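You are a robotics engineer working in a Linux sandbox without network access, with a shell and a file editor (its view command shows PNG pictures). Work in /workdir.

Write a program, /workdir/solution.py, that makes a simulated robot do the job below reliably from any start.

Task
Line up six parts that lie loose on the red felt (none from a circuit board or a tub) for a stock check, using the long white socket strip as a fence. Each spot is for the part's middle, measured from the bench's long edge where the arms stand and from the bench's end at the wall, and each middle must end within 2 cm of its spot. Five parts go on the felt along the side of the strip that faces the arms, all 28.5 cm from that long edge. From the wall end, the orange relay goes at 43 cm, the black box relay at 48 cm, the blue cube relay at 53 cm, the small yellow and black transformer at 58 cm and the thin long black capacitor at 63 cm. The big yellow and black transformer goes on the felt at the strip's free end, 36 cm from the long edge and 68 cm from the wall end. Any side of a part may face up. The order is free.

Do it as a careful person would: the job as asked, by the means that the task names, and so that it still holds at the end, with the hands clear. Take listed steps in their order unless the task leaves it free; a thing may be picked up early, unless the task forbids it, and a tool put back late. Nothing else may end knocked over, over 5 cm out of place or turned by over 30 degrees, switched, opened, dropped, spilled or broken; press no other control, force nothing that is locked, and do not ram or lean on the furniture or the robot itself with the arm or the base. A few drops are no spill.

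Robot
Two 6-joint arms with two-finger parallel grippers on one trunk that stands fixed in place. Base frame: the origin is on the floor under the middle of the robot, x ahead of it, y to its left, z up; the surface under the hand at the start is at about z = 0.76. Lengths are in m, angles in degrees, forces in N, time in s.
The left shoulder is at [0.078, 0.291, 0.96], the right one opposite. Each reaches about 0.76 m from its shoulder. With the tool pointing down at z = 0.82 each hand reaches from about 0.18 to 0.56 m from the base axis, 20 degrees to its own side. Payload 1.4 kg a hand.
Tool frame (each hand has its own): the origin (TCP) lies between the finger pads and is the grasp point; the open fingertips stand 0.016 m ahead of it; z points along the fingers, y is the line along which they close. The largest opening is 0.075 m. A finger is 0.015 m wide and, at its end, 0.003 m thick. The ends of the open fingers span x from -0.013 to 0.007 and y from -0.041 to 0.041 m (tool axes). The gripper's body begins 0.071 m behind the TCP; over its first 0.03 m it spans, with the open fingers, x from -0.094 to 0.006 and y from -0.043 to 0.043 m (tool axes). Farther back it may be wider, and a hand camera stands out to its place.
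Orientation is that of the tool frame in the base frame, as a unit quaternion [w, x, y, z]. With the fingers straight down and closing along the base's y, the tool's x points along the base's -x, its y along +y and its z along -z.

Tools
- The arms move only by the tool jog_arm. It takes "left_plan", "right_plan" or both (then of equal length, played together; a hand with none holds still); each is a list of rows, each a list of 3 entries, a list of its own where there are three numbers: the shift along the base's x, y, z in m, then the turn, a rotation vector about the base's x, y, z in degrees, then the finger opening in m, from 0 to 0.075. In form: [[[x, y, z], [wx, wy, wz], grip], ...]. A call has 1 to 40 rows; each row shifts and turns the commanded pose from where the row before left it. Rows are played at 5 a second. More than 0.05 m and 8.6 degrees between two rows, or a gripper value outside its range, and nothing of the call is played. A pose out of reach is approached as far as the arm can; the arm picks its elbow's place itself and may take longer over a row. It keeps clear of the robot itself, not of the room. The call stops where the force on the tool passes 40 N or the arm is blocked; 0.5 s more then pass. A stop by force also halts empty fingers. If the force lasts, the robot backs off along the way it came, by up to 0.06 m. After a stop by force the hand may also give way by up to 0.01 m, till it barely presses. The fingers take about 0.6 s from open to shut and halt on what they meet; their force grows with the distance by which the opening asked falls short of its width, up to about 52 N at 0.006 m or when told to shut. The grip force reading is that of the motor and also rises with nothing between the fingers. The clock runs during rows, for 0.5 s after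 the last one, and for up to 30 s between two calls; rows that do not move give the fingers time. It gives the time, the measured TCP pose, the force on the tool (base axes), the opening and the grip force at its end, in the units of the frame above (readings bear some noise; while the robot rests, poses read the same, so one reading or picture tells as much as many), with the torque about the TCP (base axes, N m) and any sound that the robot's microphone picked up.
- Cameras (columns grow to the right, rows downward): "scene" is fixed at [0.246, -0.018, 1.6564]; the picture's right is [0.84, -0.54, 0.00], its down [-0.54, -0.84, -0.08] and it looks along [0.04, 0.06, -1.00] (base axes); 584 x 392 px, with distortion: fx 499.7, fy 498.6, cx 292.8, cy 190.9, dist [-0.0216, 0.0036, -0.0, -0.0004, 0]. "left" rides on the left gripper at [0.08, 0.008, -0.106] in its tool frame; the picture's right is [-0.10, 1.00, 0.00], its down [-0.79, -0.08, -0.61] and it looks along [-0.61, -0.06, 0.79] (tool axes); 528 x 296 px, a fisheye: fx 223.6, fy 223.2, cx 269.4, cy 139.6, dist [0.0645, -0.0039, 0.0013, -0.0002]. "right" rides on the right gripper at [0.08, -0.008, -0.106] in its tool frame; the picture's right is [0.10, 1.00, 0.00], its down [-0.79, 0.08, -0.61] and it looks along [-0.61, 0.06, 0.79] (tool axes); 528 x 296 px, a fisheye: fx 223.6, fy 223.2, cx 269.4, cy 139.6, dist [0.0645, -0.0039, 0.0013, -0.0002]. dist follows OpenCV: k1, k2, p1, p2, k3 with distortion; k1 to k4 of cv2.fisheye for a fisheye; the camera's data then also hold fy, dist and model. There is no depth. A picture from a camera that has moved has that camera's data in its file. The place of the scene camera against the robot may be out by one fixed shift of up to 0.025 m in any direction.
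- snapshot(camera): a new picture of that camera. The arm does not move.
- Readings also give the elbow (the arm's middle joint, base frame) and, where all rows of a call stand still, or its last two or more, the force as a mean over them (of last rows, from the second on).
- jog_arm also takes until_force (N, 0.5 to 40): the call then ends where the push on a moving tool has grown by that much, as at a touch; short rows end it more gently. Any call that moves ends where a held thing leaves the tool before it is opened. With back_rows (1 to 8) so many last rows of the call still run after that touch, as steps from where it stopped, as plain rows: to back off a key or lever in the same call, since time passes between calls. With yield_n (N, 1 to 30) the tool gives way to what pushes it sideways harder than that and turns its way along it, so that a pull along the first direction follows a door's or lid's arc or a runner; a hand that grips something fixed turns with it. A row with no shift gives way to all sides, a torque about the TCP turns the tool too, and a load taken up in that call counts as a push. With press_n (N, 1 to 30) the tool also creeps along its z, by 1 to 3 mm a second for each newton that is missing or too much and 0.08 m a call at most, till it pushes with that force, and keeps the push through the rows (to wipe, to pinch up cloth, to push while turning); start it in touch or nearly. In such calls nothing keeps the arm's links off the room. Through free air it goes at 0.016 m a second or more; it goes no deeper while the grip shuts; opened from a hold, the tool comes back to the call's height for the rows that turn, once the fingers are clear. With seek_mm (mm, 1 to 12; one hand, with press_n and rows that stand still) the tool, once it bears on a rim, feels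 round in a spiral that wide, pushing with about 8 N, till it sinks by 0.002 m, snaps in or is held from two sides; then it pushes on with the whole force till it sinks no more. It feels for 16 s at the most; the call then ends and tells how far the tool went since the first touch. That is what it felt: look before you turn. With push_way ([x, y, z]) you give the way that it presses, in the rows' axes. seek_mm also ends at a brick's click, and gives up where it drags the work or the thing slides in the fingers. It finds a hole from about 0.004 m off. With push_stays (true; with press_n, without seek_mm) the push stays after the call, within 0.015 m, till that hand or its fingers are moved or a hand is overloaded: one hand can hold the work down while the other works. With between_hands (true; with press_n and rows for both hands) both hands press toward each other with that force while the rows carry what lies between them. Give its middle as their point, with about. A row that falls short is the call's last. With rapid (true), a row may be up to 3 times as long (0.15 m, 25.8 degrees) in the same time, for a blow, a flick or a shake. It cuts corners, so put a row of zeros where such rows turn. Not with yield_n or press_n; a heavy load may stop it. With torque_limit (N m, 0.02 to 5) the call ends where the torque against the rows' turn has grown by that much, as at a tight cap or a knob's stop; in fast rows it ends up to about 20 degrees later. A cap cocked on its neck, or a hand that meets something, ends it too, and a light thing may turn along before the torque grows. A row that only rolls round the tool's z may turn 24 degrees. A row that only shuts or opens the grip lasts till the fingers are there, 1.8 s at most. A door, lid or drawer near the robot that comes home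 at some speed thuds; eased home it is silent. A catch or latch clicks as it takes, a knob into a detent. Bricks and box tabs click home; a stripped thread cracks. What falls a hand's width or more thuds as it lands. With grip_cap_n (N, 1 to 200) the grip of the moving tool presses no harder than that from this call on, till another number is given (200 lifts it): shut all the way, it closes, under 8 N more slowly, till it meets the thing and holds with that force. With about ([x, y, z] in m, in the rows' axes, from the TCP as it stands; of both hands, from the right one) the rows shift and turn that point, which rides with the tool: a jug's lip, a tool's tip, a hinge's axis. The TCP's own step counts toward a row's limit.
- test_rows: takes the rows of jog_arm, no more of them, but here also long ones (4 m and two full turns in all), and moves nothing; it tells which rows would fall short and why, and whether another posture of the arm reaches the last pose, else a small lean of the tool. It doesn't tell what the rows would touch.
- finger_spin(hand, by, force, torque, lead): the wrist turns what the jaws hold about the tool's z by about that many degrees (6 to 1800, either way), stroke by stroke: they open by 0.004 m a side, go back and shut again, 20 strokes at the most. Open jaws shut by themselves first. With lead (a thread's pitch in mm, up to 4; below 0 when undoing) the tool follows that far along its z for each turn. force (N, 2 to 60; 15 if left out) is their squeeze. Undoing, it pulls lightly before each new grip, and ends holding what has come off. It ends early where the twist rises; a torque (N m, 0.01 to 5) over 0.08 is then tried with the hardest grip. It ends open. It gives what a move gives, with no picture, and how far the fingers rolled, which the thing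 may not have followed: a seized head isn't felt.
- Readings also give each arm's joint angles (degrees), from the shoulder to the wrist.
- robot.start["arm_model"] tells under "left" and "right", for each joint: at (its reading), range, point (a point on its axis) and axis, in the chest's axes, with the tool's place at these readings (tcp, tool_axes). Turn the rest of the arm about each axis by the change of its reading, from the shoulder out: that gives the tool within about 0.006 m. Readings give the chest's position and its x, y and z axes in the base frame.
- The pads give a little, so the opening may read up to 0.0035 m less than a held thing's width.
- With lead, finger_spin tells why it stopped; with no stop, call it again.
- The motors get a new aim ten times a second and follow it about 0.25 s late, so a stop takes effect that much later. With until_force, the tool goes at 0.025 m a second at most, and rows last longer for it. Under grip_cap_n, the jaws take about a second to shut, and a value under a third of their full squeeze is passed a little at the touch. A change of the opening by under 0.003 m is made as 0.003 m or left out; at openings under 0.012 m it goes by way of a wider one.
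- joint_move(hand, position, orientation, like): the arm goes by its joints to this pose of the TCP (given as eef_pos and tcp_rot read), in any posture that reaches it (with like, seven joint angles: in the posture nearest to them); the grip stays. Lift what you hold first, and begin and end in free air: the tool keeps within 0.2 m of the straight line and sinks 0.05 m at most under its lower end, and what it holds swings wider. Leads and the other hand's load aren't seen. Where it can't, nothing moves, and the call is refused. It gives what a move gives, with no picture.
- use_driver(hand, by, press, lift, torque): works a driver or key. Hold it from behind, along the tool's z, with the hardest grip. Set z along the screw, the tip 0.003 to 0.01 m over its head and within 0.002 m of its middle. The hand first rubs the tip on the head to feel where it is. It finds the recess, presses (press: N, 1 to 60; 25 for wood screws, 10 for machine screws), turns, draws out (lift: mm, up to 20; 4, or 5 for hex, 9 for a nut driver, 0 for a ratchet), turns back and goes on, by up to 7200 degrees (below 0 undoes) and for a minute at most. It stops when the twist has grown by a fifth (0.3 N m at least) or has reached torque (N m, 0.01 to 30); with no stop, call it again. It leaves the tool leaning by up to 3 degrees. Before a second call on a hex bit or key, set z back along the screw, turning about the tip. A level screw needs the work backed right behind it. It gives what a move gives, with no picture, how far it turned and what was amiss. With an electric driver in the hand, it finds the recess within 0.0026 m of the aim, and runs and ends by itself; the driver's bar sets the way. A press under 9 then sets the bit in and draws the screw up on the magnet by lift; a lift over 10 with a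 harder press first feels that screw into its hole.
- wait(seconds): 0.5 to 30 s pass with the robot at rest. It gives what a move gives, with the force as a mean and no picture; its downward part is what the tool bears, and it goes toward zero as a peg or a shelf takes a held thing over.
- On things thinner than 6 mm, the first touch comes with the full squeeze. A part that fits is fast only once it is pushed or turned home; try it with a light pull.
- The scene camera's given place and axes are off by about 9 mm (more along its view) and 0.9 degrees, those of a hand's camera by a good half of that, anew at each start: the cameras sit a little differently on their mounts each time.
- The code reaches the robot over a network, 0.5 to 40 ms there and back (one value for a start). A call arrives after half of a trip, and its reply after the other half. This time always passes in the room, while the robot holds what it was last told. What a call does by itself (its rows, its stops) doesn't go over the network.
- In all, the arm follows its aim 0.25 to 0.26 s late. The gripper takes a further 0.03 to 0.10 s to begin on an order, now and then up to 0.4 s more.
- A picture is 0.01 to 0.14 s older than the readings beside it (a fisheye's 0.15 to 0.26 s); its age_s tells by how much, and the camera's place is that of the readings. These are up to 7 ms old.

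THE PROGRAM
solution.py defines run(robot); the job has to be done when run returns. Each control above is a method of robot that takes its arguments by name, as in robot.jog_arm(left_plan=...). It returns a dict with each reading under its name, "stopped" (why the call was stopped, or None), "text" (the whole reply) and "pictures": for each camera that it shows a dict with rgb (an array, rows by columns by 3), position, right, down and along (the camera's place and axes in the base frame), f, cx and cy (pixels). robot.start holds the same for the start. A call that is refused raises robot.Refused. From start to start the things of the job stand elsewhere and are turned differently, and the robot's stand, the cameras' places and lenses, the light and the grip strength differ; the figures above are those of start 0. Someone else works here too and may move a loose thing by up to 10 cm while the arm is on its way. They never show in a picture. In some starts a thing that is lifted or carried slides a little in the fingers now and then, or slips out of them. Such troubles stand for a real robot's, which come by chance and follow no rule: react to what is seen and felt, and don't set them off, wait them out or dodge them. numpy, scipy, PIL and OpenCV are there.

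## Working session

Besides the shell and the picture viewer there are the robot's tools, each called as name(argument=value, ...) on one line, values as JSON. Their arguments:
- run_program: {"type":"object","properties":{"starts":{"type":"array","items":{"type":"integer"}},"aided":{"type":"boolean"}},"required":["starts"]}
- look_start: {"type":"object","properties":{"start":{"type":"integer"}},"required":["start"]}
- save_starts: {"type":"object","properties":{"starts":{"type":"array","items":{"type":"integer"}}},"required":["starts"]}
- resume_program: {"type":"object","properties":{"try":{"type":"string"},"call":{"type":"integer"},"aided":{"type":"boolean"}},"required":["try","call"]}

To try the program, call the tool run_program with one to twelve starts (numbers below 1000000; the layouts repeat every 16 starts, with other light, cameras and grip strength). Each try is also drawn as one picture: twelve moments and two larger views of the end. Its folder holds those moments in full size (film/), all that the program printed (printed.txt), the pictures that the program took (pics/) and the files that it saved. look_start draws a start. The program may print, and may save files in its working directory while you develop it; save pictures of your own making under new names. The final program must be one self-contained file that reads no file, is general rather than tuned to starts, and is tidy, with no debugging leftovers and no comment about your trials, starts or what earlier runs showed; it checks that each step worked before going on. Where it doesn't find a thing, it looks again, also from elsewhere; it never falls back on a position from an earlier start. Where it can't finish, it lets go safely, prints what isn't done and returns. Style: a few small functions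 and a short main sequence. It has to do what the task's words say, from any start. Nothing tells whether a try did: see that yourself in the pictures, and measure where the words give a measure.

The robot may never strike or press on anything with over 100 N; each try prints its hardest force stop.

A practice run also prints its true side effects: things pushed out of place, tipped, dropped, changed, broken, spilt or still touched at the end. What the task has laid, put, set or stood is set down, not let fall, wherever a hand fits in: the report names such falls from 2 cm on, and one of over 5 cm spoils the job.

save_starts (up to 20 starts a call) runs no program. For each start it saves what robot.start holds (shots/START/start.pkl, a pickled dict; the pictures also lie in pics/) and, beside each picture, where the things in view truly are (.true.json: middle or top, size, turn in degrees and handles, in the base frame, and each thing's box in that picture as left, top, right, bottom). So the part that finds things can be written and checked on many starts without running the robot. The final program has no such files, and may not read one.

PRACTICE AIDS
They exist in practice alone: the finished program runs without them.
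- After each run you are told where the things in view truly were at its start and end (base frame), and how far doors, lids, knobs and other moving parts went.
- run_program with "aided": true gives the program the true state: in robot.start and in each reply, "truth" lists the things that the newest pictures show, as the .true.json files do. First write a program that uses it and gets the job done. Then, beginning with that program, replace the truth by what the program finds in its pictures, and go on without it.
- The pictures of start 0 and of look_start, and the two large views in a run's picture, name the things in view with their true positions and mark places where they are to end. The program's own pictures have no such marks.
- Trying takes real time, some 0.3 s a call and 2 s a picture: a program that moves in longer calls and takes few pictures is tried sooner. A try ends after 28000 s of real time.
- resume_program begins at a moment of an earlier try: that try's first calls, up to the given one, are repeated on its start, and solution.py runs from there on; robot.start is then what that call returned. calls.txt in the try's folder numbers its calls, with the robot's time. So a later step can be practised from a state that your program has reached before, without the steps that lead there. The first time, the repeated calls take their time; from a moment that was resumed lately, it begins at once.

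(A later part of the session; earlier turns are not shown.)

View /workdir/dev/t.png

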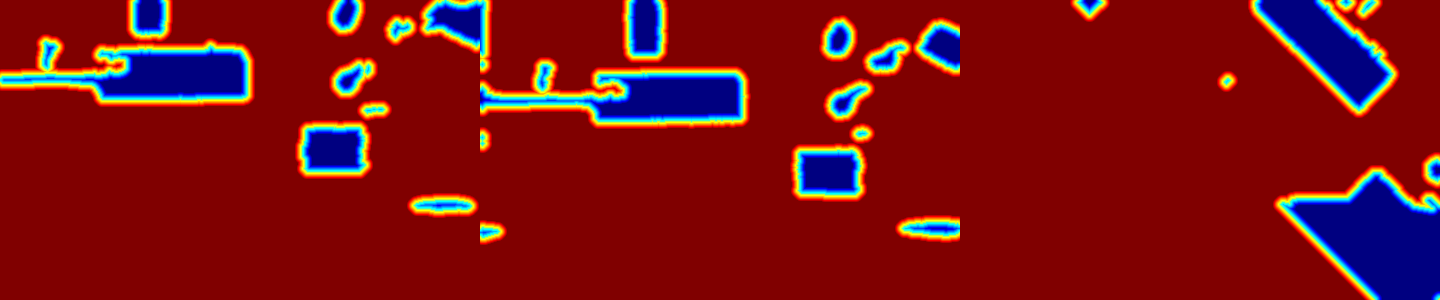

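```bash
cd /workdir; ls; ls dev runs; cat dev/p1.py
```

```text
dev
pics
runs
shots
solution.py
start0
dev:
base.py
cam.py
e1.py
e2.py
gt.py
gt_003_start0.pkl
kin.py
m_left0.png
m_left1.png
m_right0.png
m_right1.png
m_scene0.png
m_scene1.png
m_scene2.png
m_scene3.png
mont.py
obs_003_start0.pkl
obs_005_start12.pkl
obs_005_start4.pkl
obs_005_start5.pkl
obs_005_start7.pkl
p1.py
p2.py
p3.py
plot.py
poses_003_start0.pkl
poses_005_start12.pkl
poses_005_start4.pkl
poses_005_start5.pkl
poses_005_start7.pkl
sol.py
t.png
t1.py
t2.py
t3.py
t4.py
t5.py
t6.py
t7.py
t8.py
t9.py
tips.py
truth.py
u1.pkl
u1.py
u2.py
u3.py
u4.py
u5.py
u6.py
u7.py
u8.py
u9.py
v1.py
vis.py

runs:
002_start7
003_start0
005_start12
005_start4
005_start5
005_start7
"""Line up six loose parts along the socket strip.

Every hand-camera picture feeds one least-squares fit of the arms' joint and
camera errors, the bench's two edges and the parts' places. The spots are
measured from those edges. Each part is looked at closely, carried over, set
down and looked at again, until the pictures show all six on their spots.

Lengths are in metres and angles in degrees. Poses are 4 x 4 matrices in the
base frame. Bench coordinates are (from the long edge, from the wall end).
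"""
import itertools
from dataclasses import dataclass, field

import cv2
import numpy as np
from scipy import ndimage
from scipy.optimize import least_squares
from scipy.spatial.transform import Rotation

FELT = 0.76
OPEN = 0.075
GRIP_FORCE = 18
STILL = ([0, 0, 0], [0, 0, 0])
STRAIGHT_ELBOW = 25
CARRY_HEIGHT = 0.036
HOVER_HEIGHT = 0.11
GRIP_SLACK, RELEASE_SLACK = 0.008, 0.005
TOLERANCE = 0.014
CAMERA = np.array([0.08, 0, -0.106])
PLATFORM = np.array([0.16, 0.41, 0.86])
NO_YELLOW, SOME_YELLOW = (0, 0.05), (0.07, 0.72)
CELL = 0.0025
FLOOR_PLAN = np.stack(np.meshgrid(np.arange(0.05, 0.8, CELL), np.arange(-0.6, 0.6, CELL), indexing="ij"), -1)
FINGERTIPS = np.array([[0.007, -0.039, 0.016], [0.007, 0.039, 0.016]])
# Likely size of an arm's errors: six joint offsets, tool shift at the start, camera turn, camera shift.
ARM_ERRORS = np.r_[0.5, 1, 1, 3.5, 2.5, 2.5, [0.008] * 3, [0.5] * 3, [0.006] * 3]


class Part:
    def __init__(self, name, spot, colour, hull_mm, yellow):
        self.name, self.spot, self.colour, self.yellow = name, np.array(spot), colour, yellow
        self.hull = np.array(hull_mm) / 1000
        self.size = np.ptp(self.hull, axis=0)
        self.slender = self.size[0] > 2 * self.size[1]
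        self.stay = None
        self.tried = []

    def seen_in(self, view):
        return bool(self.stay) and any(sighting.view is view for sighting in self.stay.sightings)


@dataclass(eq=False)
class Stay:
    """One spell of a part lying in one place, with its sightings there."""
    centre: np.ndarray
    sightings: list = field(default_factory=list)

    @property
    def yaw(self):
        return min(self.sightings, key=lambda s: s.distance / s.match).yaw if self.sightings else 0


@dataclass
class Sighting:
    view: "View"
    ray: np.ndarray
    height: float
    yaw: float
    match: float

    @property
    def centre(self):
        return self.view.land(self.ray, self.height)

    @property
    def distance(self):
        return np.linalg.norm(self.view.local(self.centre))


def box(length, width, height):
    return list(itertools.product((-length / 2, length / 2), (-width / 2, width / 2), (0, height)))


def lying_cylinder(length, radius):
    return [(end, radius * np.cos(a), radius * (1 + np.sin(a)))
            for end in (-length / 2, length / 2) for a in np.radians(np.arange(0, 360, 30))]


def wanted_parts():
    return [
        Part("orange relay", (0.285, 0.43), "orange", box(29, 25, 20), (0, 0.4)),
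        Part("black relay", (0.285, 0.48), "dark", box(18, 14, 13.5), NO_YELLOW),
        Part("blue relay", (0.285, 0.53), "blue", box(16, 14.5, 15), NO_YELLOW),
        Part("small transformer", (0.285, 0.58), "dark", box(15, 11, 2) + box(15, 3, 13) + box(9, 12, 10), SOME_YELLOW),
        Part("capacitor", (0.285, 0.63), "dark", lying_cylinder(32, 6.3), NO_YELLOW),
        Part("big transformer", (0.36, 0.68), "dark", box(35, 27, 21) + box(25, 22, 29), SOME_YELLOW),
    ]


# ---------------------------------------------------------------- geometry

def rigid(turn, shift):
    pose = np.zeros(np.shape(turn)[:-2] + (4, 4))
    pose[..., :3, :3], pose[..., :3, 3], pose[..., 3, 3] = turn, shift, 1
    return pose


def carry(pose, points):
    return points @ np.swapaxes(pose[..., :3, :3], -1, -2) + pose[..., None, :3, 3]


def unit(vectors):
    return vectors / np.linalg.norm(vectors, axis=-1, keepdims=True)


def about_z(yaw):
    return Rotation.from_euler("z", yaw, degrees=True).as_matrix()


def shifted(pose, shift):
    return rigid(np.eye(3), shift) @ pose


def raised(pose, height):
    return shifted(pose, (0, 0, height))


def turn_between(start, end):
    return Rotation.from_matrix(end[..., :3, :3] @ np.swapaxes(start[..., :3, :3], -1, -2)).as_rotvec(degrees=True)


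def tool_turn(heading, lean, tilt=0):
    """Fingers down, their tips leaning toward the heading; the hand camera is behind them."""
    angles = np.stack(np.broadcast_arrays(heading, -lean, tilt), -1)
    return Rotation.from_euler("ZYX", angles, degrees=True).as_matrix() * (-1, 1, -1)


def tool_angles(pose):
    return Rotation.from_matrix(pose[..., :3, :3] * (-1, 1, -1)).as_euler("ZYX", degrees=True) * (1, -1, 1)


def waypoints(start, goal, step):
    """Poses along the straight way; the heading never swings round through the robot's rear."""
    ends = [np.r_[pose[:3, 3], tool_angles(pose)] for pose in (start, goal)]
    change = ends[1] - ends[0]
    count = int(max(np.linalg.norm(change[:3]) / step, np.linalg.norm(change[3:]) / 7)) + 2
    between = np.linspace(*ends, count)
    return rigid(tool_turn(*between[:, 3:].T), between[:, :3])


def ramp(value, zero, one):
    return np.clip((value - zero) / (one - zero), 0, 1)


def blur(image, sigma):
    return cv2.GaussianBlur(image, (0, 0), sigma)


# ---------------------------------------------------------------- arms

class Kinematics:
    """An arm's joint chain, with the errors that the pictures have revealed."""

    def __init__(self, model, chest):
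        self.joints = [k for k, (low, high) in enumerate(model["range"]) if low < high]
        self.zero, self.limits, points, axes = (
            np.array(model[key])[self.joints] for key in ("at", "range", "point", "axis"))
        self.limits[2, 0] = STRAIGHT_ELBOW
        self.axes, self.points = unit(axes), points + chest
        self.base = self.points[0, :2]
        self.tool = rigid(Rotation.from_matrix(np.transpose(model["tool_axes"])).as_matrix(), chest + model["tcp"])
        self.twists = np.zeros((6, 4, 4))
        self.twists[:, :3, :3] = np.cross(np.eye(3), self.axes[:, None])
        self.twists[:, :3, 3] = np.cross(self.points, self.axes)
        self.errors = np.zeros(len(ARM_ERRORS))

    def links(self, angles):
        """How each link has moved from where the model has it."""
        a = np.radians(angles - self.zero)[..., None, None]
        steps = np.eye(4) + np.sin(a) * self.twists + (1 - np.cos(a)) * (self.twists @ self.twists)
        return np.array(list(itertools.accumulate(np.moveaxis(steps, -3, 0), np.matmul)))

    def true_links(self, angles, errors):
        drift = (self.links(self.zero + errors[:6])[-1] @ self.tool - self.tool)[:3, 3]
        return shifted(self.links(angles + errors[:6]), errors[6:9] - drift)

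    def correction(self, angles, errors):
        """What turns a pose as read into the true one."""
        return self.true_links(angles, errors)[-1] @ np.linalg.inv(self.links(angles)[-1])

    def solve(self, poses):
        """Joint readings for true tool poses, and their room to the joint limits (0 if out of reach)."""
        angles = np.tile(self.zero, (len(poses), 1))
        for _ in range(16):
            links = self.true_links(angles, self.errors)
            tool = links[-1] @ self.tool
            axes = np.einsum("jnab,jb->nja", links[..., :3, :3], self.axes)
            points = np.einsum("jnab,jb->nja", links[..., :3, :], np.c_[self.points, np.ones(6)])
            effect = np.dstack([np.cross(axes, tool[:, None, :3, 3] - points), 0.3 * axes])
            miss = np.c_[poses[:, :3, 3] - tool[:, :3, 3], 0.3 * np.radians(turn_between(tool, poses))]
            step = np.linalg.solve(effect @ effect.transpose(0, 2, 1) + 1e-4 * np.eye(6), effect @ miss[..., None])
            angles = np.clip(angles + np.clip(np.degrees(step[..., 0]), -25, 25), *self.limits.T)
        room = np.abs(angles[..., None] - self.limits).min((1, 2))
        return angles, room * (np.linalg.norm(miss, axis=1) < 0.001)


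class Arm(Kinematics):
    def __init__(self, robot, side):
        super().__init__(robot.start["arm_model"][side], np.array(robot.start["chest position"]))
        self.robot, self.side, self.reading, self.opening = robot, side, robot.start, OPEN

    def read(self, name):
        return np.array(self.reading[f"{self.side}_{name}"])

    def angles(self):
        return self.read("joint angles")[self.joints]

    def read_pose(self):
        return rigid(Rotation.from_quat(np.roll(self.read("tcp_rot"), -1)).as_matrix(), self.read("eef_pos"))

    def pose(self):
        return self.correction(self.angles(), self.errors) @ self.read_pose()

    def distance_to(self, goal):
        return np.linalg.norm((goal - self.pose())[:3, 3])

    def jog(self, steps, **limits):
        """Play (shift, turn) steps; False if the robot stopped them."""
        rows = [[list(shift), list(turn), self.opening] for shift, turn in steps]
        for first in range(0, len(rows), 40):
            self.reading = self.robot.jog_arm(**{f"{self.side}_plan": rows[first:first + 40]}, **limits)
            if self.reading["stopped"]:
                return False
        return True

    def move(self, goal, step=0.03, within=0.015, tries=2, **limits):
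        """Go straight to a true pose, making up for the trail of the soft joints; True if it got there."""
        for _ in range(tries):
            path = waypoints(self.pose(), goal, step)
            path = np.linalg.inv(self.correction(self.solve(path)[0], self.errors)) @ path
            steps = zip(np.diff(path[:, :3, 3], axis=0).tolist(), turn_between(path[:-1], path[1:]).tolist())
            if not self.jog([*steps, STILL], **limits) or self.distance_to(goal) < within:
                break
        return self.distance_to(goal) < within

    def set_fingers(self, opening):
        self.opening = float(np.clip(opening, 0, OPEN))
        self.jog([STILL] * 3, grip_cap_n=GRIP_FORCE)

    def photograph(self):
        """A view taken once the arm has come to rest."""
        for _ in range(4):
            before = self.angles()
            self.reading = self.robot.wait(seconds=0.5)
            if np.abs(self.angles() - before).max() < 0.25:
                break
        return View(self, self.robot.snapshot(camera=self.side)["pictures"][self.side])


# ---------------------------------------------------------------- vision

class View:
    """One hand-camera picture, split into colour layers."""

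    def __init__(self, arm, picture):
        self.arm, self.angles = arm, arm.angles()
        axes = Rotation.from_matrix(np.transpose([picture["right"], picture["down"], picture["along"]]))
        self.pose = self.read_pose = rigid(axes.as_matrix(), picture["position"])
        self.lens = np.array([[picture["f"], 0, picture["cx"]], [0, picture["fy"], picture["cy"]], [0, 0, 1]])
        self.distortion = np.array(picture["dist"], float)
        rows, columns = np.indices(picture["rgb"].shape[:2])
        lit = np.hypot(columns - picture["cx"], rows - picture["cy"]) < 1.15 * picture["f"]
        self.layers = colour_layers(picture["rgb"], lit)
        self.outline = self.rays(felt_outline(self.layers))
        self.tips = carry(np.linalg.inv(self.read_pose) @ arm.read_pose(), FINGERTIPS)
        self.tip_pixels = [find_fingertip(self.layers["felt"], guess) for guess in self.pixels(self.tips)]

    def pixels(self, local):
        across = np.hypot(local[..., 0], local[..., 1]) + 1e-9
        angle = np.arctan2(across, local[..., 2])
        radius = angle * np.polyval(np.r_[self.distortion[::-1], 1], angle ** 2)
        return local[..., :2] * (radius / across)[..., None] * np.diag(self.lens)[:2] + self.lens[:2, 2]

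    def rays(self, pixels):
        if not len(pixels):
            return np.zeros((0, 3))
        flat = cv2.fisheye.undistortPoints(np.array(pixels, float)[:, None], self.lens, self.distortion)
        return unit(np.c_[flat[:, 0], np.ones(len(flat))])

    def local(self, points):
        return (points - self.pose[:3, 3]) @ self.pose[:3, :3]

    def land(self, rays, height):
        """Where rays from the camera come down to a height."""
        eye, way = self.pose[:3, 3], rays @ self.pose[:3, :3].T
        return eye + way * (height - eye[2]) / np.minimum(way[..., 2:], -1e-3)

    def from_above(self, layer, grid, height):
        points = np.dstack([grid, np.full(grid.shape[:2], height)])
        return cv2.remap(self.layers[layer], self.pixels(self.local(points)).astype("f4"), None, cv2.INTER_LINEAR)


def colour_layers(rgb, lit):
    """Soft masks, judged against the felt nearby so that light and shade cancel out."""
    red, green, blue = cv2.split(blur(rgb.astype("f4"), 0.6) + 1)
    redness = red - green
    reddish = (green < 0.66 * red) & (green - blue < 0.14 * red) & (red > 25)
    usual = np.median(redness[reddish]) if reddish.any() else 255
    weight = (reddish & (redness > 0.35 * usual)).astype("f4")
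    level = (blur(weight * redness, 10) + 0.01 * usual) / (blur(weight, 10) + 0.01)
    solid = ramp(redness / level, 0.75, 0.25)
    warm = ramp((green - blue) / level, 0.08, 0.38)
    felt = (1 - solid) * (1 - warm)
    yellow = warm * ramp(green / red, 0.78, 0.86) * ramp(blue / green, 0.8, 0.65)
    bluish = ramp((blue - np.maximum(red, green)) / level, 0.05, 0.35) * ramp(blue / red, 1.2, 1.5)
    white = large_areas((np.minimum(red, blue) > 1.35 * level) & (felt + warm < 0.5), 1500)
    not_dark = cv2.dilate(cv2.erode(warm - yellow + bluish + white, np.ones((5, 5))), np.ones((7, 7)))
    layers = dict(felt=felt, yellow=yellow, orange=warm - yellow, blue=solid * np.minimum(2 * blur(bluish, 2), 1),
                  dark=(1 - felt) * np.maximum(1 - not_dark, 0), lit=1)
    return {name: np.float32(layer * lit) for name, layer in layers.items()}


def large_areas(mask, least):
    _, labels, stats, _ = cv2.connectedComponentsWithStats(mask.astype("u1"))
    return mask & (stats[labels, cv2.CC_STAT_AREA] >= least)


def felt_outline(layers):
    """Pixels on the felt's outer border, without those where the picture ends."""
    fine = large_areas(cv2.resize(layers["felt"], None, fx=4, fy=4) > 0.3, 16000).astype("u1")
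    borders = cv2.findContours(fine, cv2.RETR_EXTERNAL, cv2.CHAIN_APPROX_NONE)[0]
    pixels = (np.concatenate([np.zeros((0, 2))] + [border[::40, 0] for border in borders]) + 0.5) / 4 - 0.5
    inner = ndimage.binary_erosion(layers["lit"], iterations=4)
    return pixels[inner[pixels[:, 1].astype(int), pixels[:, 0].astype(int)]]


def find_fingertip(felt, guess):
    """The top of the finger near a pixel, if it stands out against bare felt."""
    corner = guess.astype(int) - (24, 22)
    window = cv2.resize(felt[corner[1]:corner[1] + 56, corner[0]:corner[0] + 48], None, fx=4, fy=4) < 0.5
    labels = ndimage.label(window)[0]
    rows, columns = np.nonzero(labels == np.bincount(labels[-1], window[-1]).argmax())
    top = rows.min()
    if top == 0 or np.ptp(columns[rows < top + 40]) > 56:
        return np.full(2, np.nan)
    return corner + (np.array([columns[rows < top + 8].mean(), top]) + 0.5) / 4 - 0.5


def silhouettes(view, part, centre, yaws, step):
    """The part as this view would show it at each yaw, drawn on a level grid through its centre."""
    shapes = (part.hull - (0, 0, part.size[2] / 2)) @ about_z(-yaws)
    outlines = (view.land(view.local(centre + shapes), centre[2]) - centre)[..., 1::-1] / step
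    half = min(int(np.abs(outlines).max()) + 2, 80)
    stencils = np.zeros((len(yaws), 2 * half + 1, 2 * half + 1), "f4")
    for stencil, outline in zip(stencils, outlines):
        cv2.fillConvexPoly(stencil, cv2.convexHull(np.int32((outline + half) * 16)), 1, cv2.LINE_8, 4)
    return stencils


def square_grid(centre, count, step):
    return centre[:2] + step * (np.moveaxis(np.indices((count, count)), 0, -1) - count // 2)


def match_silhouette(view, part, centre):
    """Slide and turn the part's silhouette over the picture near a place, and judge the best fit."""
    for cells, slack, yaws in ((16, 6, np.arange(0, 180, 15)), (40, 5, np.arange(0, 180, 5))):
        step = part.size[0] / cells
        stencils = silhouettes(view, part, centre, yaws, step)
        patch = view.from_above(part.colour, square_grid(centre, stencils.shape[1] + 2 * slack, step), centre[2])
        scores = np.array([blur(cv2.matchTemplate(patch - 0.5, s, cv2.TM_CCORR), 1) for s in stencils])
        best = ndimage.gaussian_filter1d(scores.max((1, 2)), 1, mode="wrap").argmax()
        peak = np.maximum(scores[best] - scores[best].max() + cells / 4, 0)
        centre = centre + np.r_[np.array(ndimage.center_of_mass(peak)) - slack, 0] * step
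        inside = np.pad(stencils[best], cells // 2) > 0
        gap = ndimage.distance_transform_edt(~inside) * step / (0.001 + 0.006 * np.linalg.norm(view.local(centre)))
        ring = (gap > 1) & (gap < 2.5)
        own, felt, yellow, lit = (view.from_above(layer, square_grid(centre, len(inside), step), centre[2])
                                  for layer in (part.colour, "felt", "yellow", "lit"))
        match = own[inside].mean() - 2 * own[ring].mean() - 0.5 * (1 - felt[ring].mean())
        if match < 0.3 or not part.yellow[0] <= yellow[inside].mean() <= part.yellow[1]:
            return None
    if lit[gap < 0.7].min() < 0.5:
        return None
    found = Sighting(view, unit(view.local(centre)), centre[2], yaws[best], match)
    found.stats = (own[inside].mean(), own[ring].mean(), felt[ring].mean(), yellow[inside].mean())
    return found


def look_alikes(view, part):
    """Everything in the picture that looks like the part and has felt around it."""
    height, sigma = FELT + part.size[2] / 2, 0.35 * part.size[1] / CELL
    own, felt = (view.from_above(layer, FLOOR_PLAN, height) for layer in (part.colour, "felt"))
    blob = blur(own, sigma) * blur(felt, 4 * sigma)
    peaks = (blob == cv2.dilate(blob, None)) & (blob > 0.25)
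    guesses = [np.r_[place, height] for place in FLOOR_PLAN[peaks]]
    found = (match_silhouette(view, part, guess) for guess in guesses if np.linalg.norm(view.local(guess)) < 0.5)
    return [sighting for sighting in found if sighting and sighting.match > 0.55]


def find_parts(view, parts):
    """Each part's sightings, best first. A thing counts only as the part that it fits best."""
    found = sorted(((s, part) for part in parts for s in look_alikes(view, part)), key=lambda pair: -pair[0].match)
    sightings = {part: [] for part in parts}
    for k, (sighting, part) in enumerate(found):
        if all(np.linalg.norm(sighting.centre - better.centre) > 0.012 for better, _ in found[:k]):
            sightings[part].append(sighting)
    return sightings
```

```bash
cd /workdir; cat dev/p2.py
```

```text
# ---------------------------------------------------------------- what is known

class Bench:
    """The corner where the long edge meets the wall end, and the way across the bench."""

    def __init__(self, x, y, angle):
        self.values, self.corner = np.array([x, y, angle]), np.array([x, y])
        self.axes = about_z(angle)[:2, :2].T * [[1], [-1]]

    def measure(self, points):
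        return (points[..., :2] - self.corner) @ self.axes

    def locate(self, spots):
        return self.corner + spots @ self.axes


def outermost_line(offsets):
    """Where most outline points line up with next to none beyond them, and how many do."""
    lines = np.arange(-1, 1, 0.005)
    votes = (np.abs(offsets - lines[:, None]) < 0.012).sum(1) - (offsets < lines[:, None] - 0.04).sum(1)
    return lines[votes.argmax()], votes.max()


def soften(residuals):
    return 2 * np.arcsinh(np.ravel(residuals) / 2)


class World:
    def __init__(self, arms, parts):
        self.arms, self.parts = arms, parts
        self.views, self.stays, self.bench, self.room = [], [], None, None

    def doubt(self, arm):
        """How far off a thing seen with this arm's camera may still be."""
        return 0.012 + 0.13 * 0.75 ** sum(view.arm is arm for view in self.views)

    def add(self, view):
        view.pose = self.camera_poses([view], view.arm.errors)[0]
        for part, sightings in find_parts(view, self.parts).items():
            self.track(part, view, sightings)
        self.views.append(view)
        self.adjust()

    def track(self, part, view, sightings):
        doubt = self.doubt(view.arm)
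        near = [s for s in sightings if part.stay and np.linalg.norm(s.centre - part.stay.centre) < doubt]
        if near:
            part.stay.sightings.append(near[0])
        elif sightings and sightings[0].match > 0.7:
            self.note(part, Stay(sightings[0].centre, sightings[:1]))
        elif part.stay and view.from_above("felt", square_grid(part.stay.centre, 15, doubt / 7), FELT).min() > 0.5:
            part.stay = None

    def note(self, part, stay):
        part.stay = stay
        self.stays.append(stay)

    def outline(self, view):
        """The felt's outline near enough to measure by: its rays and where they land."""
        points = view.land(view.outline, FELT)
        near = np.linalg.norm(view.local(points), axis=1) < 0.8
        return view.outline[near], points[near]

    def find_bench(self):
        points = np.concatenate([self.outline(view)[1] for view in self.views])
        trials = []
        for angle in range(-70, 71):
            turned = Bench(0, 0, angle)
            corner, votes = zip(*map(outermost_line, turned.measure(points).T))
            trials.append((sum(votes), min(votes), *turned.locate(np.array(corner)), angle))
        _, weaker, *values = max(trials)
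        self.bench = Bench(*values) if weaker >= 10 else None
        self.adjust()

    def edge_rays(self):
        """Outline rays that end on the long edge (0) or the wall end (1), with their view and edge."""
        found = [np.zeros((0, 5))]
        for k, view in enumerate(self.views if self.bench else []):
            rays, points = self.outline(view)
            offsets, eye = self.bench.measure(points), self.bench.measure(view.pose[:3, 3])
            for edge in np.nonzero(eye > 0.005)[0]:
                on = (np.abs(offsets[:, edge]) < self.doubt(view.arm)) & (offsets[:, 1 - edge] > 0.03)
                found.append(np.c_[rays[on], np.tile((k, edge), (on.sum(), 1))])
        found = np.concatenate(found)
        return found[:, :3], found[:, 3].astype(int), found[:, 4].astype(int)

    @staticmethod
    def mount(errors):
        return rigid(Rotation.from_rotvec(errors[9:12], degrees=True).as_matrix(), errors[12:])

    def camera_poses(self, views, errors):
        angles, poses = np.array([view.angles for view in views]), np.array([view.read_pose for view in views])
        return views[0].arm.correction(angles, errors) @ poses @ self.mount(errors)

    def tip_misfit(self, view, seen, errors):
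        return np.nan_to_num(view.pixels(carry(np.linalg.inv(self.mount(errors)), view.tips)) - seen) / 0.5

    def adjust(self):
        """Fit the arms' errors, the bench and the parts' places to all that has been seen."""
        stays = [stay for stay in self.stays if stay.sightings]
        sightings = [s for stay in stays for s in stay.sightings]
        of_stay = np.repeat(np.arange(len(stays)), [len(stay.sightings) for stay in stays])
        of_view = np.array([self.views.index(s.view) for s in sightings], int)
        seen = np.reshape([s.ray for s in sightings], (-1, 3))
        spread = np.array([np.hypot(0.003, 0.0008 / s.distance) for s in sightings])[:, None]
        heights = [stay.centre[2] for stay in stays]
        rays, ray_view, ray_edge = self.edge_rays()
        own = [[view for view in self.views if view.arm is arm] for arm in self.arms]
        tips = [np.ma.median(np.ma.masked_invalid([v.tip_pixels for v in views]), 0).filled(np.nan) if views else None
                for views in own]

        def unpack(values):
            errors = values[:30].reshape(2, 15) * ARM_ERRORS
            poses = np.zeros((len(self.views), 4, 4))
            for arm, views, error in zip(self.arms, own, errors):
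                if views:
                    poses[[view.arm is arm for view in self.views]] = self.camera_poses(views, error)
            return errors, poses, Bench(*values[30:33]), np.c_[values[33:].reshape(-1, 2), heights]

        def misfit(values):
            errors, poses, bench, centres = unpack(values)
            turns, eyes = poses[:, :3, :3], poses[:, :3, 3]
            parts = (unit(centres[of_stay] - eyes[of_view]) - np.einsum("nij,nj->ni", turns[of_view], seen)) / spread
            along = np.c_[bench.axes[::-1], [0, 0]][ray_edge]
            planes = unit(np.cross(np.r_[bench.corner, FELT] - eyes[ray_view], along))
            edges = np.einsum("ni,nij,nj->n", planes, turns[ray_view], rays) / 0.006
            fingers = [self.tip_misfit(views[0], *rest) for views, *rest in zip(own, tips, errors) if views]
            return np.r_[values[:30], values[30:33] - start[30:33], soften(parts), soften(edges), soften(fingers)]

        start = np.r_[np.ravel([arm.errors / ARM_ERRORS for arm in self.arms]),
                      self.bench.values if self.bench else np.zeros(3), np.ravel([s.centre[:2] for s in stays])]
        errors, poses, bench, centres = unpack(least_squares(misfit, start, x_scale="jac", ftol=1e-4).x)
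        for arm, error in zip(self.arms, errors):
            arm.errors = error
        for view, pose in zip(self.views, poses):
            view.pose = pose
        for stay, centre in zip(stays, centres):
            stay.centre = centre
        self.bench = self.bench and bench

    def map_obstacles(self):
        """Signed distance to whatever else stands on the bench: wherever no view has shown felt."""
        bare = sum(view.from_above("felt", FLOOR_PLAN, FELT) > 0.6 for view in self.views
                   if view.pose[2, 3] > FELT + 0.15) >= 2
        bare |= self.bench.measure(FLOOR_PLAN)[..., 0] < 0.008
        for part in self.parts:
            if part.stay:
                bare |= np.linalg.norm(FLOOR_PLAN - part.stay.centre[:2], axis=2) < 0.5 * np.hypot(*part.size[:2]) + 0.003
        taken = ndimage.binary_opening(~bare, iterations=2)
        self.room = CELL * (ndimage.distance_transform_edt(~taken) - ndimage.distance_transform_edt(taken))

    def clearance(self, points, ignore):
        """The least gap of each set of points to the fixed things, the robot's platform and the other parts."""
        cells = np.clip(np.rint((points[..., :2] - FLOOR_PLAN[0, 0]) / CELL), 0, np.array(self.room.shape) - 1)
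        beside, height = self.room[cells[..., 0].astype(int), cells[..., 1].astype(int)], points[..., 2] - FELT
        # Fixed things are taken to be 25 mm high at their rim and to rise inward from there.
        gaps = [np.maximum(beside, 0.7 * (height - 0.025 + np.maximum(beside, -0.04))),
                (np.abs(points) - PLATFORM).max(-1) - 0.004]
        for part in self.parts:
            if part.stay and part is not ignore:
                gaps.append((np.abs((points - part.stay.centre) @ about_z(part.stay.yaw)) - part.size / 2).max(-1))
        return np.min(gaps, 0).min(-1)

    def error(self, part):
        """How far the part was last seen from its spot."""
        if not part.stay:
            return np.inf
        return np.linalg.norm(self.bench.measure(part.stay.centre) - part.spot)

    def astray(self):
        return [part for part in self.parts if self.error(part) > TOLERANCE]
```

```bash
cd /workdir; cat dev/p3.py; cat dev/truth.py
```

```text
# ---------------------------------------------------------------- planning

@dataclass
class Plan:
    cost: float
    arm: Arm
    part: Part
    pick: np.ndarray
    place: np.ndarray
    width: float


def combinations(*values):
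    return [grid.ravel() for grid in np.meshgrid(*values)]


def hand_points(width, slack):
    """Tool-frame points on the wedge-shaped fingers, opened round each width, and on the camera."""
    depth, along, outward, side = combinations([0, 0.008, 0.016, 0.027, 0.04, 0.055, 0.07], [0, 0.3, 0.65, 1],
                                               [0, 1], [-1, 1])
    across = side * (np.asarray(width)[..., None] / 2 + outward * (slack + 0.003 + 0.5 * depth))
    fingers = np.stack(np.broadcast_arrays(0.007 - along * (0.02 + 0.7 * depth), across, 0.016 - depth), -1)
    camera = CAMERA + np.transpose(combinations([-0.018, 0.018], [-0.025, 0, 0.025], [0.015, -0.02, -0.06]))
    body = np.transpose(combinations([-0.094, -0.05, 0.006], [-0.045, 0.045], [-0.071]))
    rest = np.r_[camera, body]
    return np.concatenate([fingers, np.broadcast_to(rest, fingers.shape[:-2] + rest.shape)], -2)


def load_points(part):
    """Points round the foot of a part that is held in line with the hand: (ahead, aside, up)."""
    half = part.size[:2] / 2 if part.slender else part.size[[0, 0]] / 2
    return np.transpose(combinations([-1, 0, 1], [-1, 0, 1], [0])) * np.r_[half, 0]


def grip_poses(part, places, headings, leans):
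    """Tool poses that put the pads on either side of a part, with the fingertips just clear of the felt."""
    turn = tool_turn(headings, leans)
    lowest = (turn[:, 2] @ np.transpose([(0.007, 0, 0.016), (-0.013, 0, 0.016)])).min(1)
    tip_height = max(0.002, part.size[2] - 0.017)
    return rigid(turn, np.c_[places - 0.01 * turn[:, :2, 2], FELT + tip_height - lowest])


def hover(poses):
    """Drawn back along the fingers to where the hand camera sees the place well."""
    poses = poses.copy()
    poses[..., :3, 3] += poses[..., :3, 2] * HOVER_HEIGHT / poses[..., 2:3, 2]
    return poses


def reach_cost(world, arm, poses):
    room = np.minimum(arm.solve(poses)[1], arm.solve(hover(poses))[1] + 3)
    other = next(a for a in world.arms if a is not arm)
    apart = np.linalg.norm(poses[:, :2, 3] - rest_pose(world, other)[:2, 3], axis=1)
    cost = 3 * ramp(room, 22, 5) + 4 * ramp(apart, 0.26, 0.19) + np.abs(tool_angles(poses)[:, 1] - 20) / 25
    return np.where((room > 5) & (apart > 0.19), cost, np.inf)


def gap_cost(gap):
    return np.where(gap > 0, 5 * ramp(gap, 0.008, 0), np.inf)


def pick_options(world, arm, part):
    """Grips on the part where it lies: poses, the widths they close on and their costs."""
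    twists, leans = combinations(np.arange(-180, 180, 15), np.arange(-30, 50, 5))
    headings = (part.stay.yaw + twists + 180) % 360 - 180
    centre, (cos, sin) = part.stay.centre, np.abs([np.cos(np.radians(twists)), np.sin(np.radians(twists))])
    poses = grip_poses(part, centre[:2], headings, leans)
    widths = sin * part.size[0] + cos * part.size[1]
    # Close square to the faces: across a slender part, and else on the ends, which carry no pins.
    cost = 8 * sin * cos + (20 * sin ** 2 if part.slender else 0.7 * cos ** 2)
    cost += reach_cost(world, arm, poses) + np.where(np.abs(headings) < 165, 0, np.inf)
    for used, heading in part.tried:
        cost += 1 + 2 * (used is arm) * (np.abs(headings - heading) < 35)
    poses, widths, cost = (array[cost < 15] for array in (poses, widths, cost))
    eyes = carry(hover(poses), CAMERA[None])
    sight = centre + (eyes - centre) * np.linspace(0.1, 0.6, 11)[:, None]
    cost += gap_cost(world.clearance(carry(poses, hand_points(widths, GRIP_SLACK)), part))
    return poses, widths, cost + 5 * ramp(world.clearance(sight, part), 0.008, -0.004)


def place_options(world, arm, part, targets, target_costs):
    """Ways to set the part down at one of some bench places: poses and their costs."""
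    which, headings, leans = combinations(np.arange(len(targets)), np.arange(-150, 151, 15), np.arange(-30, 50, 5))
    places = world.bench.locate(targets)[which]
    poses = grip_poses(part, places, headings, leans)
    cost = reach_cost(world, arm, poses) + target_costs[which]
    poses, places, headings, cost = (array[np.isfinite(cost)] for array in (poses, places, headings, cost))
    width = part.size[1 if part.slender else 0]
    load = np.c_[places, np.full(len(places), FELT)][:, None] + load_points(part) @ about_z(-headings)
    points = np.concatenate([carry(poses, hand_points(width, RELEASE_SLACK)), load], 1)
    return poses, cost + gap_cost(world.clearance(points, part))


def way_is_clear(world, part, pick, place, width):
    path = waypoints(raised(pick, CARRY_HEIGHT), raised(place, CARRY_HEIGHT), 0.01)
    foot = np.r_[part.stay.centre[:2], FELT] + load_points(part) @ about_z(-tool_angles(pick)[0])
    points = np.r_[hand_points(width, 0), carry(np.linalg.inv(pick), foot)]
    return world.clearance(carry(path, points), part).min() > 0.002


def plan_move(world, arm, part, targets, target_costs):
    """The cheapest way for this arm to take the part to one of the targets, or None."""
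    picks, widths, pick_costs = pick_options(world, arm, part)
    if not np.isfinite(pick_costs).any():
        return None
    places, place_costs = place_options(world, arm, part, targets, target_costs)
    if not len(places):
        return None
    (pick_headings, pick_leans, _), (place_headings, place_leans, _) = tool_angles(picks).T, tool_angles(places).T
    tipping = np.abs(pick_leans[:, None] - place_leans)
    costs = (pick_costs[:, None] + place_costs + np.where(tipping < 16, tipping / 6, np.inf)
             + np.abs(pick_headings[:, None] - place_headings) / 200)
    for best in np.argsort(costs, axis=None)[:60]:
        i, j = np.unravel_index(best, costs.shape)
        place = raised(places[j], 0.5 * part.size[0] * np.sin(np.radians(tipping[i, j])))
        if np.isfinite(costs[i, j]) and way_is_clear(world, part, picks[i], place, widths[i]):
            return Plan(costs[i, j], arm, part, picks[i], place, widths[i])
    return None


def plan_to_spot(world, arm, part):
    nudges = np.array([(0, 0), (-5, 0), (0, 5), (0, -5), (-9, 0), (0, 9), (0, -9), (-6, 6), (-6, -6)]) / 1000
    return plan_move(world, arm, part, part.spot + nudges, np.linalg.norm(nudges, axis=1) / 0.003)


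def plan_aside(world, arm, part):
    """To open felt in the middle, from where the part is easier to take and is in nothing's way."""
    targets = np.transpose(combinations([0.12, 0.18], np.arange(0.44, 0.72, 0.05)))
    targets = targets[np.linalg.norm(targets - world.bench.measure(part.stay.centre), axis=1) > 0.05]
    return plan_move(world, arm, part, targets, np.linalg.norm(targets - part.spot, axis=1) / 0.05)


def cheapest(plans):
    return min(filter(None, plans), key=lambda plan: plan.cost - 200 * plan.part.size[2], default=None)


# ---------------------------------------------------------------- looking and handling

def rest_pose(world, arm):
    """Up and out to the arm's own side, but well off the wall."""
    places = np.c_[np.full(4, 0.28), np.sign(arm.base[1]) * np.array([0.3, 0.26, 0.22, 0.18])]
    clear = [place for place in places if world.bench and world.bench.measure(place)[1] > 0.285]
    return rigid(tool_turn(0, 10), np.r_[clear[0] if clear else places[-1], 0.98])


def rest(world, arm):
    if arm.distance_to(rest_pose(world, arm)) > 0.03:
        arm.move(rest_pose(world, arm), step=0.04)


def look_from(world, arm, pose):
    for other in world.arms:
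        if other is not arm:
            rest(world, other)
    arm.move(pose, step=0.04)
    if arm.read("opening") < OPEN - 0.003:
        arm.set_fingers(OPEN)
    world.add(arm.photograph())
    return world.views[-1]


def viewpoint(world, arm, spot, turn, lean, height):
    """A pose in easy reach from which the hand camera looks toward a place on the bench."""
    target = np.r_[world.bench.locate(np.array(spot)), FELT]
    way = target[:2] - arm.base
    tool = tool_turn(np.degrees(np.arctan2(way[1], way[0])) + turn, lean)
    sight = tool @ (-0.34, 0, 0.94)
    place = target + sight * height / sight[2] - tool @ CAMERA
    place[:2] = world.bench.locate(np.maximum(world.bench.measure(place), (-np.inf, 0.3)))
    out = np.maximum(place[:2], (0.26, -np.inf)) - arm.base
    place[:2] = arm.base + unit(out) * np.clip(np.linalg.norm(out), 0.27, 0.4 + lean / 400)
    return rigid(tool, place)


VIEWPOINTS = [((0.29, 0.49), 0, 25, 0.21), ((0.31, 0.64), 0, 25, 0.21), ((0.20, 0.56), 55, 10, 0.28),
              ((0.20, 0.56), -55, 10, 0.28), ((0.15, 0.68), -30, 20, 0.22), ((0.20, 0.30), 40, 15, 0.30)]


def get_bearings(world):
    """Look round until the bench's corner is known, then all over the felt with both hands."""
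    for arm in world.arms:
        rest(world, arm)
    for ahead in (0.34, 0.40):
        for arm in world.arms:
            for heading in (-60, 0, 60):
                look_from(world, arm, rigid(tool_turn(heading, 15), (ahead, np.sign(arm.base[1]) * 0.17, 0.98)))
        world.find_bench()
        if world.bench:
            for arm, view in itertools.product(world.arms[::-1], VIEWPOINTS):
                look_from(world, arm, viewpoint(world, arm, *view))
            world.find_bench()
            return


def count_parts(world, swing):
    """Look over the felt until every part has been seen afresh; returns those that were not."""
    fresh, unseen = [], world.parts
    for arm, (spot, turn, lean, height) in itertools.product(world.arms, VIEWPOINTS):
        if unseen:
            fresh.append(look_from(world, arm, viewpoint(world, arm, spot, turn + swing, lean, height)))
            unseen = [part for part in world.parts if not any(part.seen_in(view) for view in fresh)]
    return unseen


def line_up_on(world, plan, planner):
    """Hover over the part and look, planning anew until the grip rests on a close picture."""
    for _ in range(4):
        view = look_from(world, plan.arm, hover(plan.pick))
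        if not plan.part.seen_in(view):
            return None
        sighting = plan.part.stay.sightings[-1]
        plan.part.stay.centre = sighting.centre
        plan = planner(world, plan.arm, plan.part)
        if not plan or (plan.arm.distance_to(hover(plan.pick)) < 0.05 and sighting.distance < 0.32
                        and np.linalg.norm(turn_between(plan.arm.pose(), plan.pick)) < 35):
            return plan
    return None


def lower(arm, goal):
    """Come straight down, gently; True if the hand got there."""
    return (arm.move(raised(goal, 0.012), step=0.012, within=0.003, tries=3)
            and arm.move(goal, step=0.004, within=0.0015, tries=3, until_force=10)) or arm.distance_to(goal) < 0.006


def holds(arm, part):
    return part.size.min() - 0.006 < arm.read("opening") < np.hypot(*part.size[:2]) + 0.003


def let_go(arm):
    arm.set_fingers(arm.read("opening") + 2 * RELEASE_SLACK + 0.002)
    arm.move(raised(arm.pose(), CARRY_HEIGHT), step=0.01)


def transfer(world, plan):
    """Pick the part up and set it down as planned; False if any step fails."""
    arm, part = plan.arm, plan.part
    arm.move(hover(plan.pick))
    arm.set_fingers(plan.width + 2 * GRIP_SLACK)
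    if not (arm.move(raised(plan.pick, CARRY_HEIGHT), step=0.02, within=0.005, tries=3) and lower(arm, plan.pick)):
        arm.move(raised(plan.pick, CARRY_HEIGHT), step=0.01)
        return False
    arm.set_fingers(0)
    in_hand, part.stay = carry(np.linalg.inv(plan.pick), part.stay.centre[None]), None
    arrived = all(holds(arm, part) and arm.move(raised(pose, CARRY_HEIGHT), step=step, within=0.008, tries=3)
                  for pose, step in ((plan.pick, 0.008), (plan.place, 0.02)))
    if holds(arm, part):
        if not arrived:
            arm.move(raised(plan.pick, CARRY_HEIGHT), step=0.02)
        lower(arm, plan.place if arrived else plan.pick)
    done = holds(arm, part) and arrived
    if done:
        world.note(part, Stay(carry(arm.pose(), in_hand)[0]))
    let_go(arm)
    return done


def handle(world, plan, planner):
    """One attempt at a part, ending with a look at the result."""
    arm, part, heading = plan.arm, plan.part, tool_angles(plan.pick)[0]
    plan = line_up_on(world, plan, planner)
    if not (plan and transfer(world, plan)) or planner is plan_aside:
        part.tried.append((arm, heading))
    if plan:
        look_from(world, arm, hover(raised(arm.pose(), -CARRY_HEIGHT)))


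def next_move(world):
    """The best move to a spot, else one that makes room, with the planner that found it."""
    world.map_obstacles()
    parts = [part for part in world.astray() if part.stay and len(part.tried) < 8]
    for planner in (plan_to_spot, plan_aside):
        plan = cheapest(planner(world, arm, part) for arm in world.arms for part in parts)
        if plan:
            return plan, planner
    return None


def line_up(world):
    """Work until a fresh count shows every part on its spot; returns the parts that it does not."""
    for swing in (0, 25, -25, 45, -45, 0):
        for _ in range(20):
            move = all(part.stay for part in world.parts) and next_move(world)
            if not move:
                break
            handle(world, *move)
        unseen = count_parts(world, swing)
        undone = [part for part in world.parts if part in unseen or part in world.astray()]
        if not undone:
            break
    return undone


def run(robot):
    world = World([Arm(robot, "left"), Arm(robot, "right")], wanted_parts())
    get_bearings(world)
    undone = line_up(world) if world.bench else world.parts
    for arm in world.arms:
        rest(world, arm)
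    for part in undone:
        print(f"Not done: the {part.name} was not seen on its spot.")
import json,pickle,numpy as np
NAMES=['orange power relay','black relay','blue relay','small yellow transformer','long black capacitor','spare transformer']
def things(i):
    th={}
    for c in ['scene','left','right']:
        for t in json.load(open(f'/workdir/shots/{i}/pics/000_{c}.true.json'))['things']:
            th[t['name']]=t
    return th
def frame(b):
    a=np.radians(b['yaw']-90); ex=np.array([np.cos(a),np.sin(a)]); ey=np.array([np.sin(a),-np.cos(a)])
    o=np.array(b['centre'][:2])-0.38*ex-1.03*ey
    return o,ex,ey
def load(i): return pickle.load(open(f'/workdir/shots/{i}/start.pkl','rb'))
```

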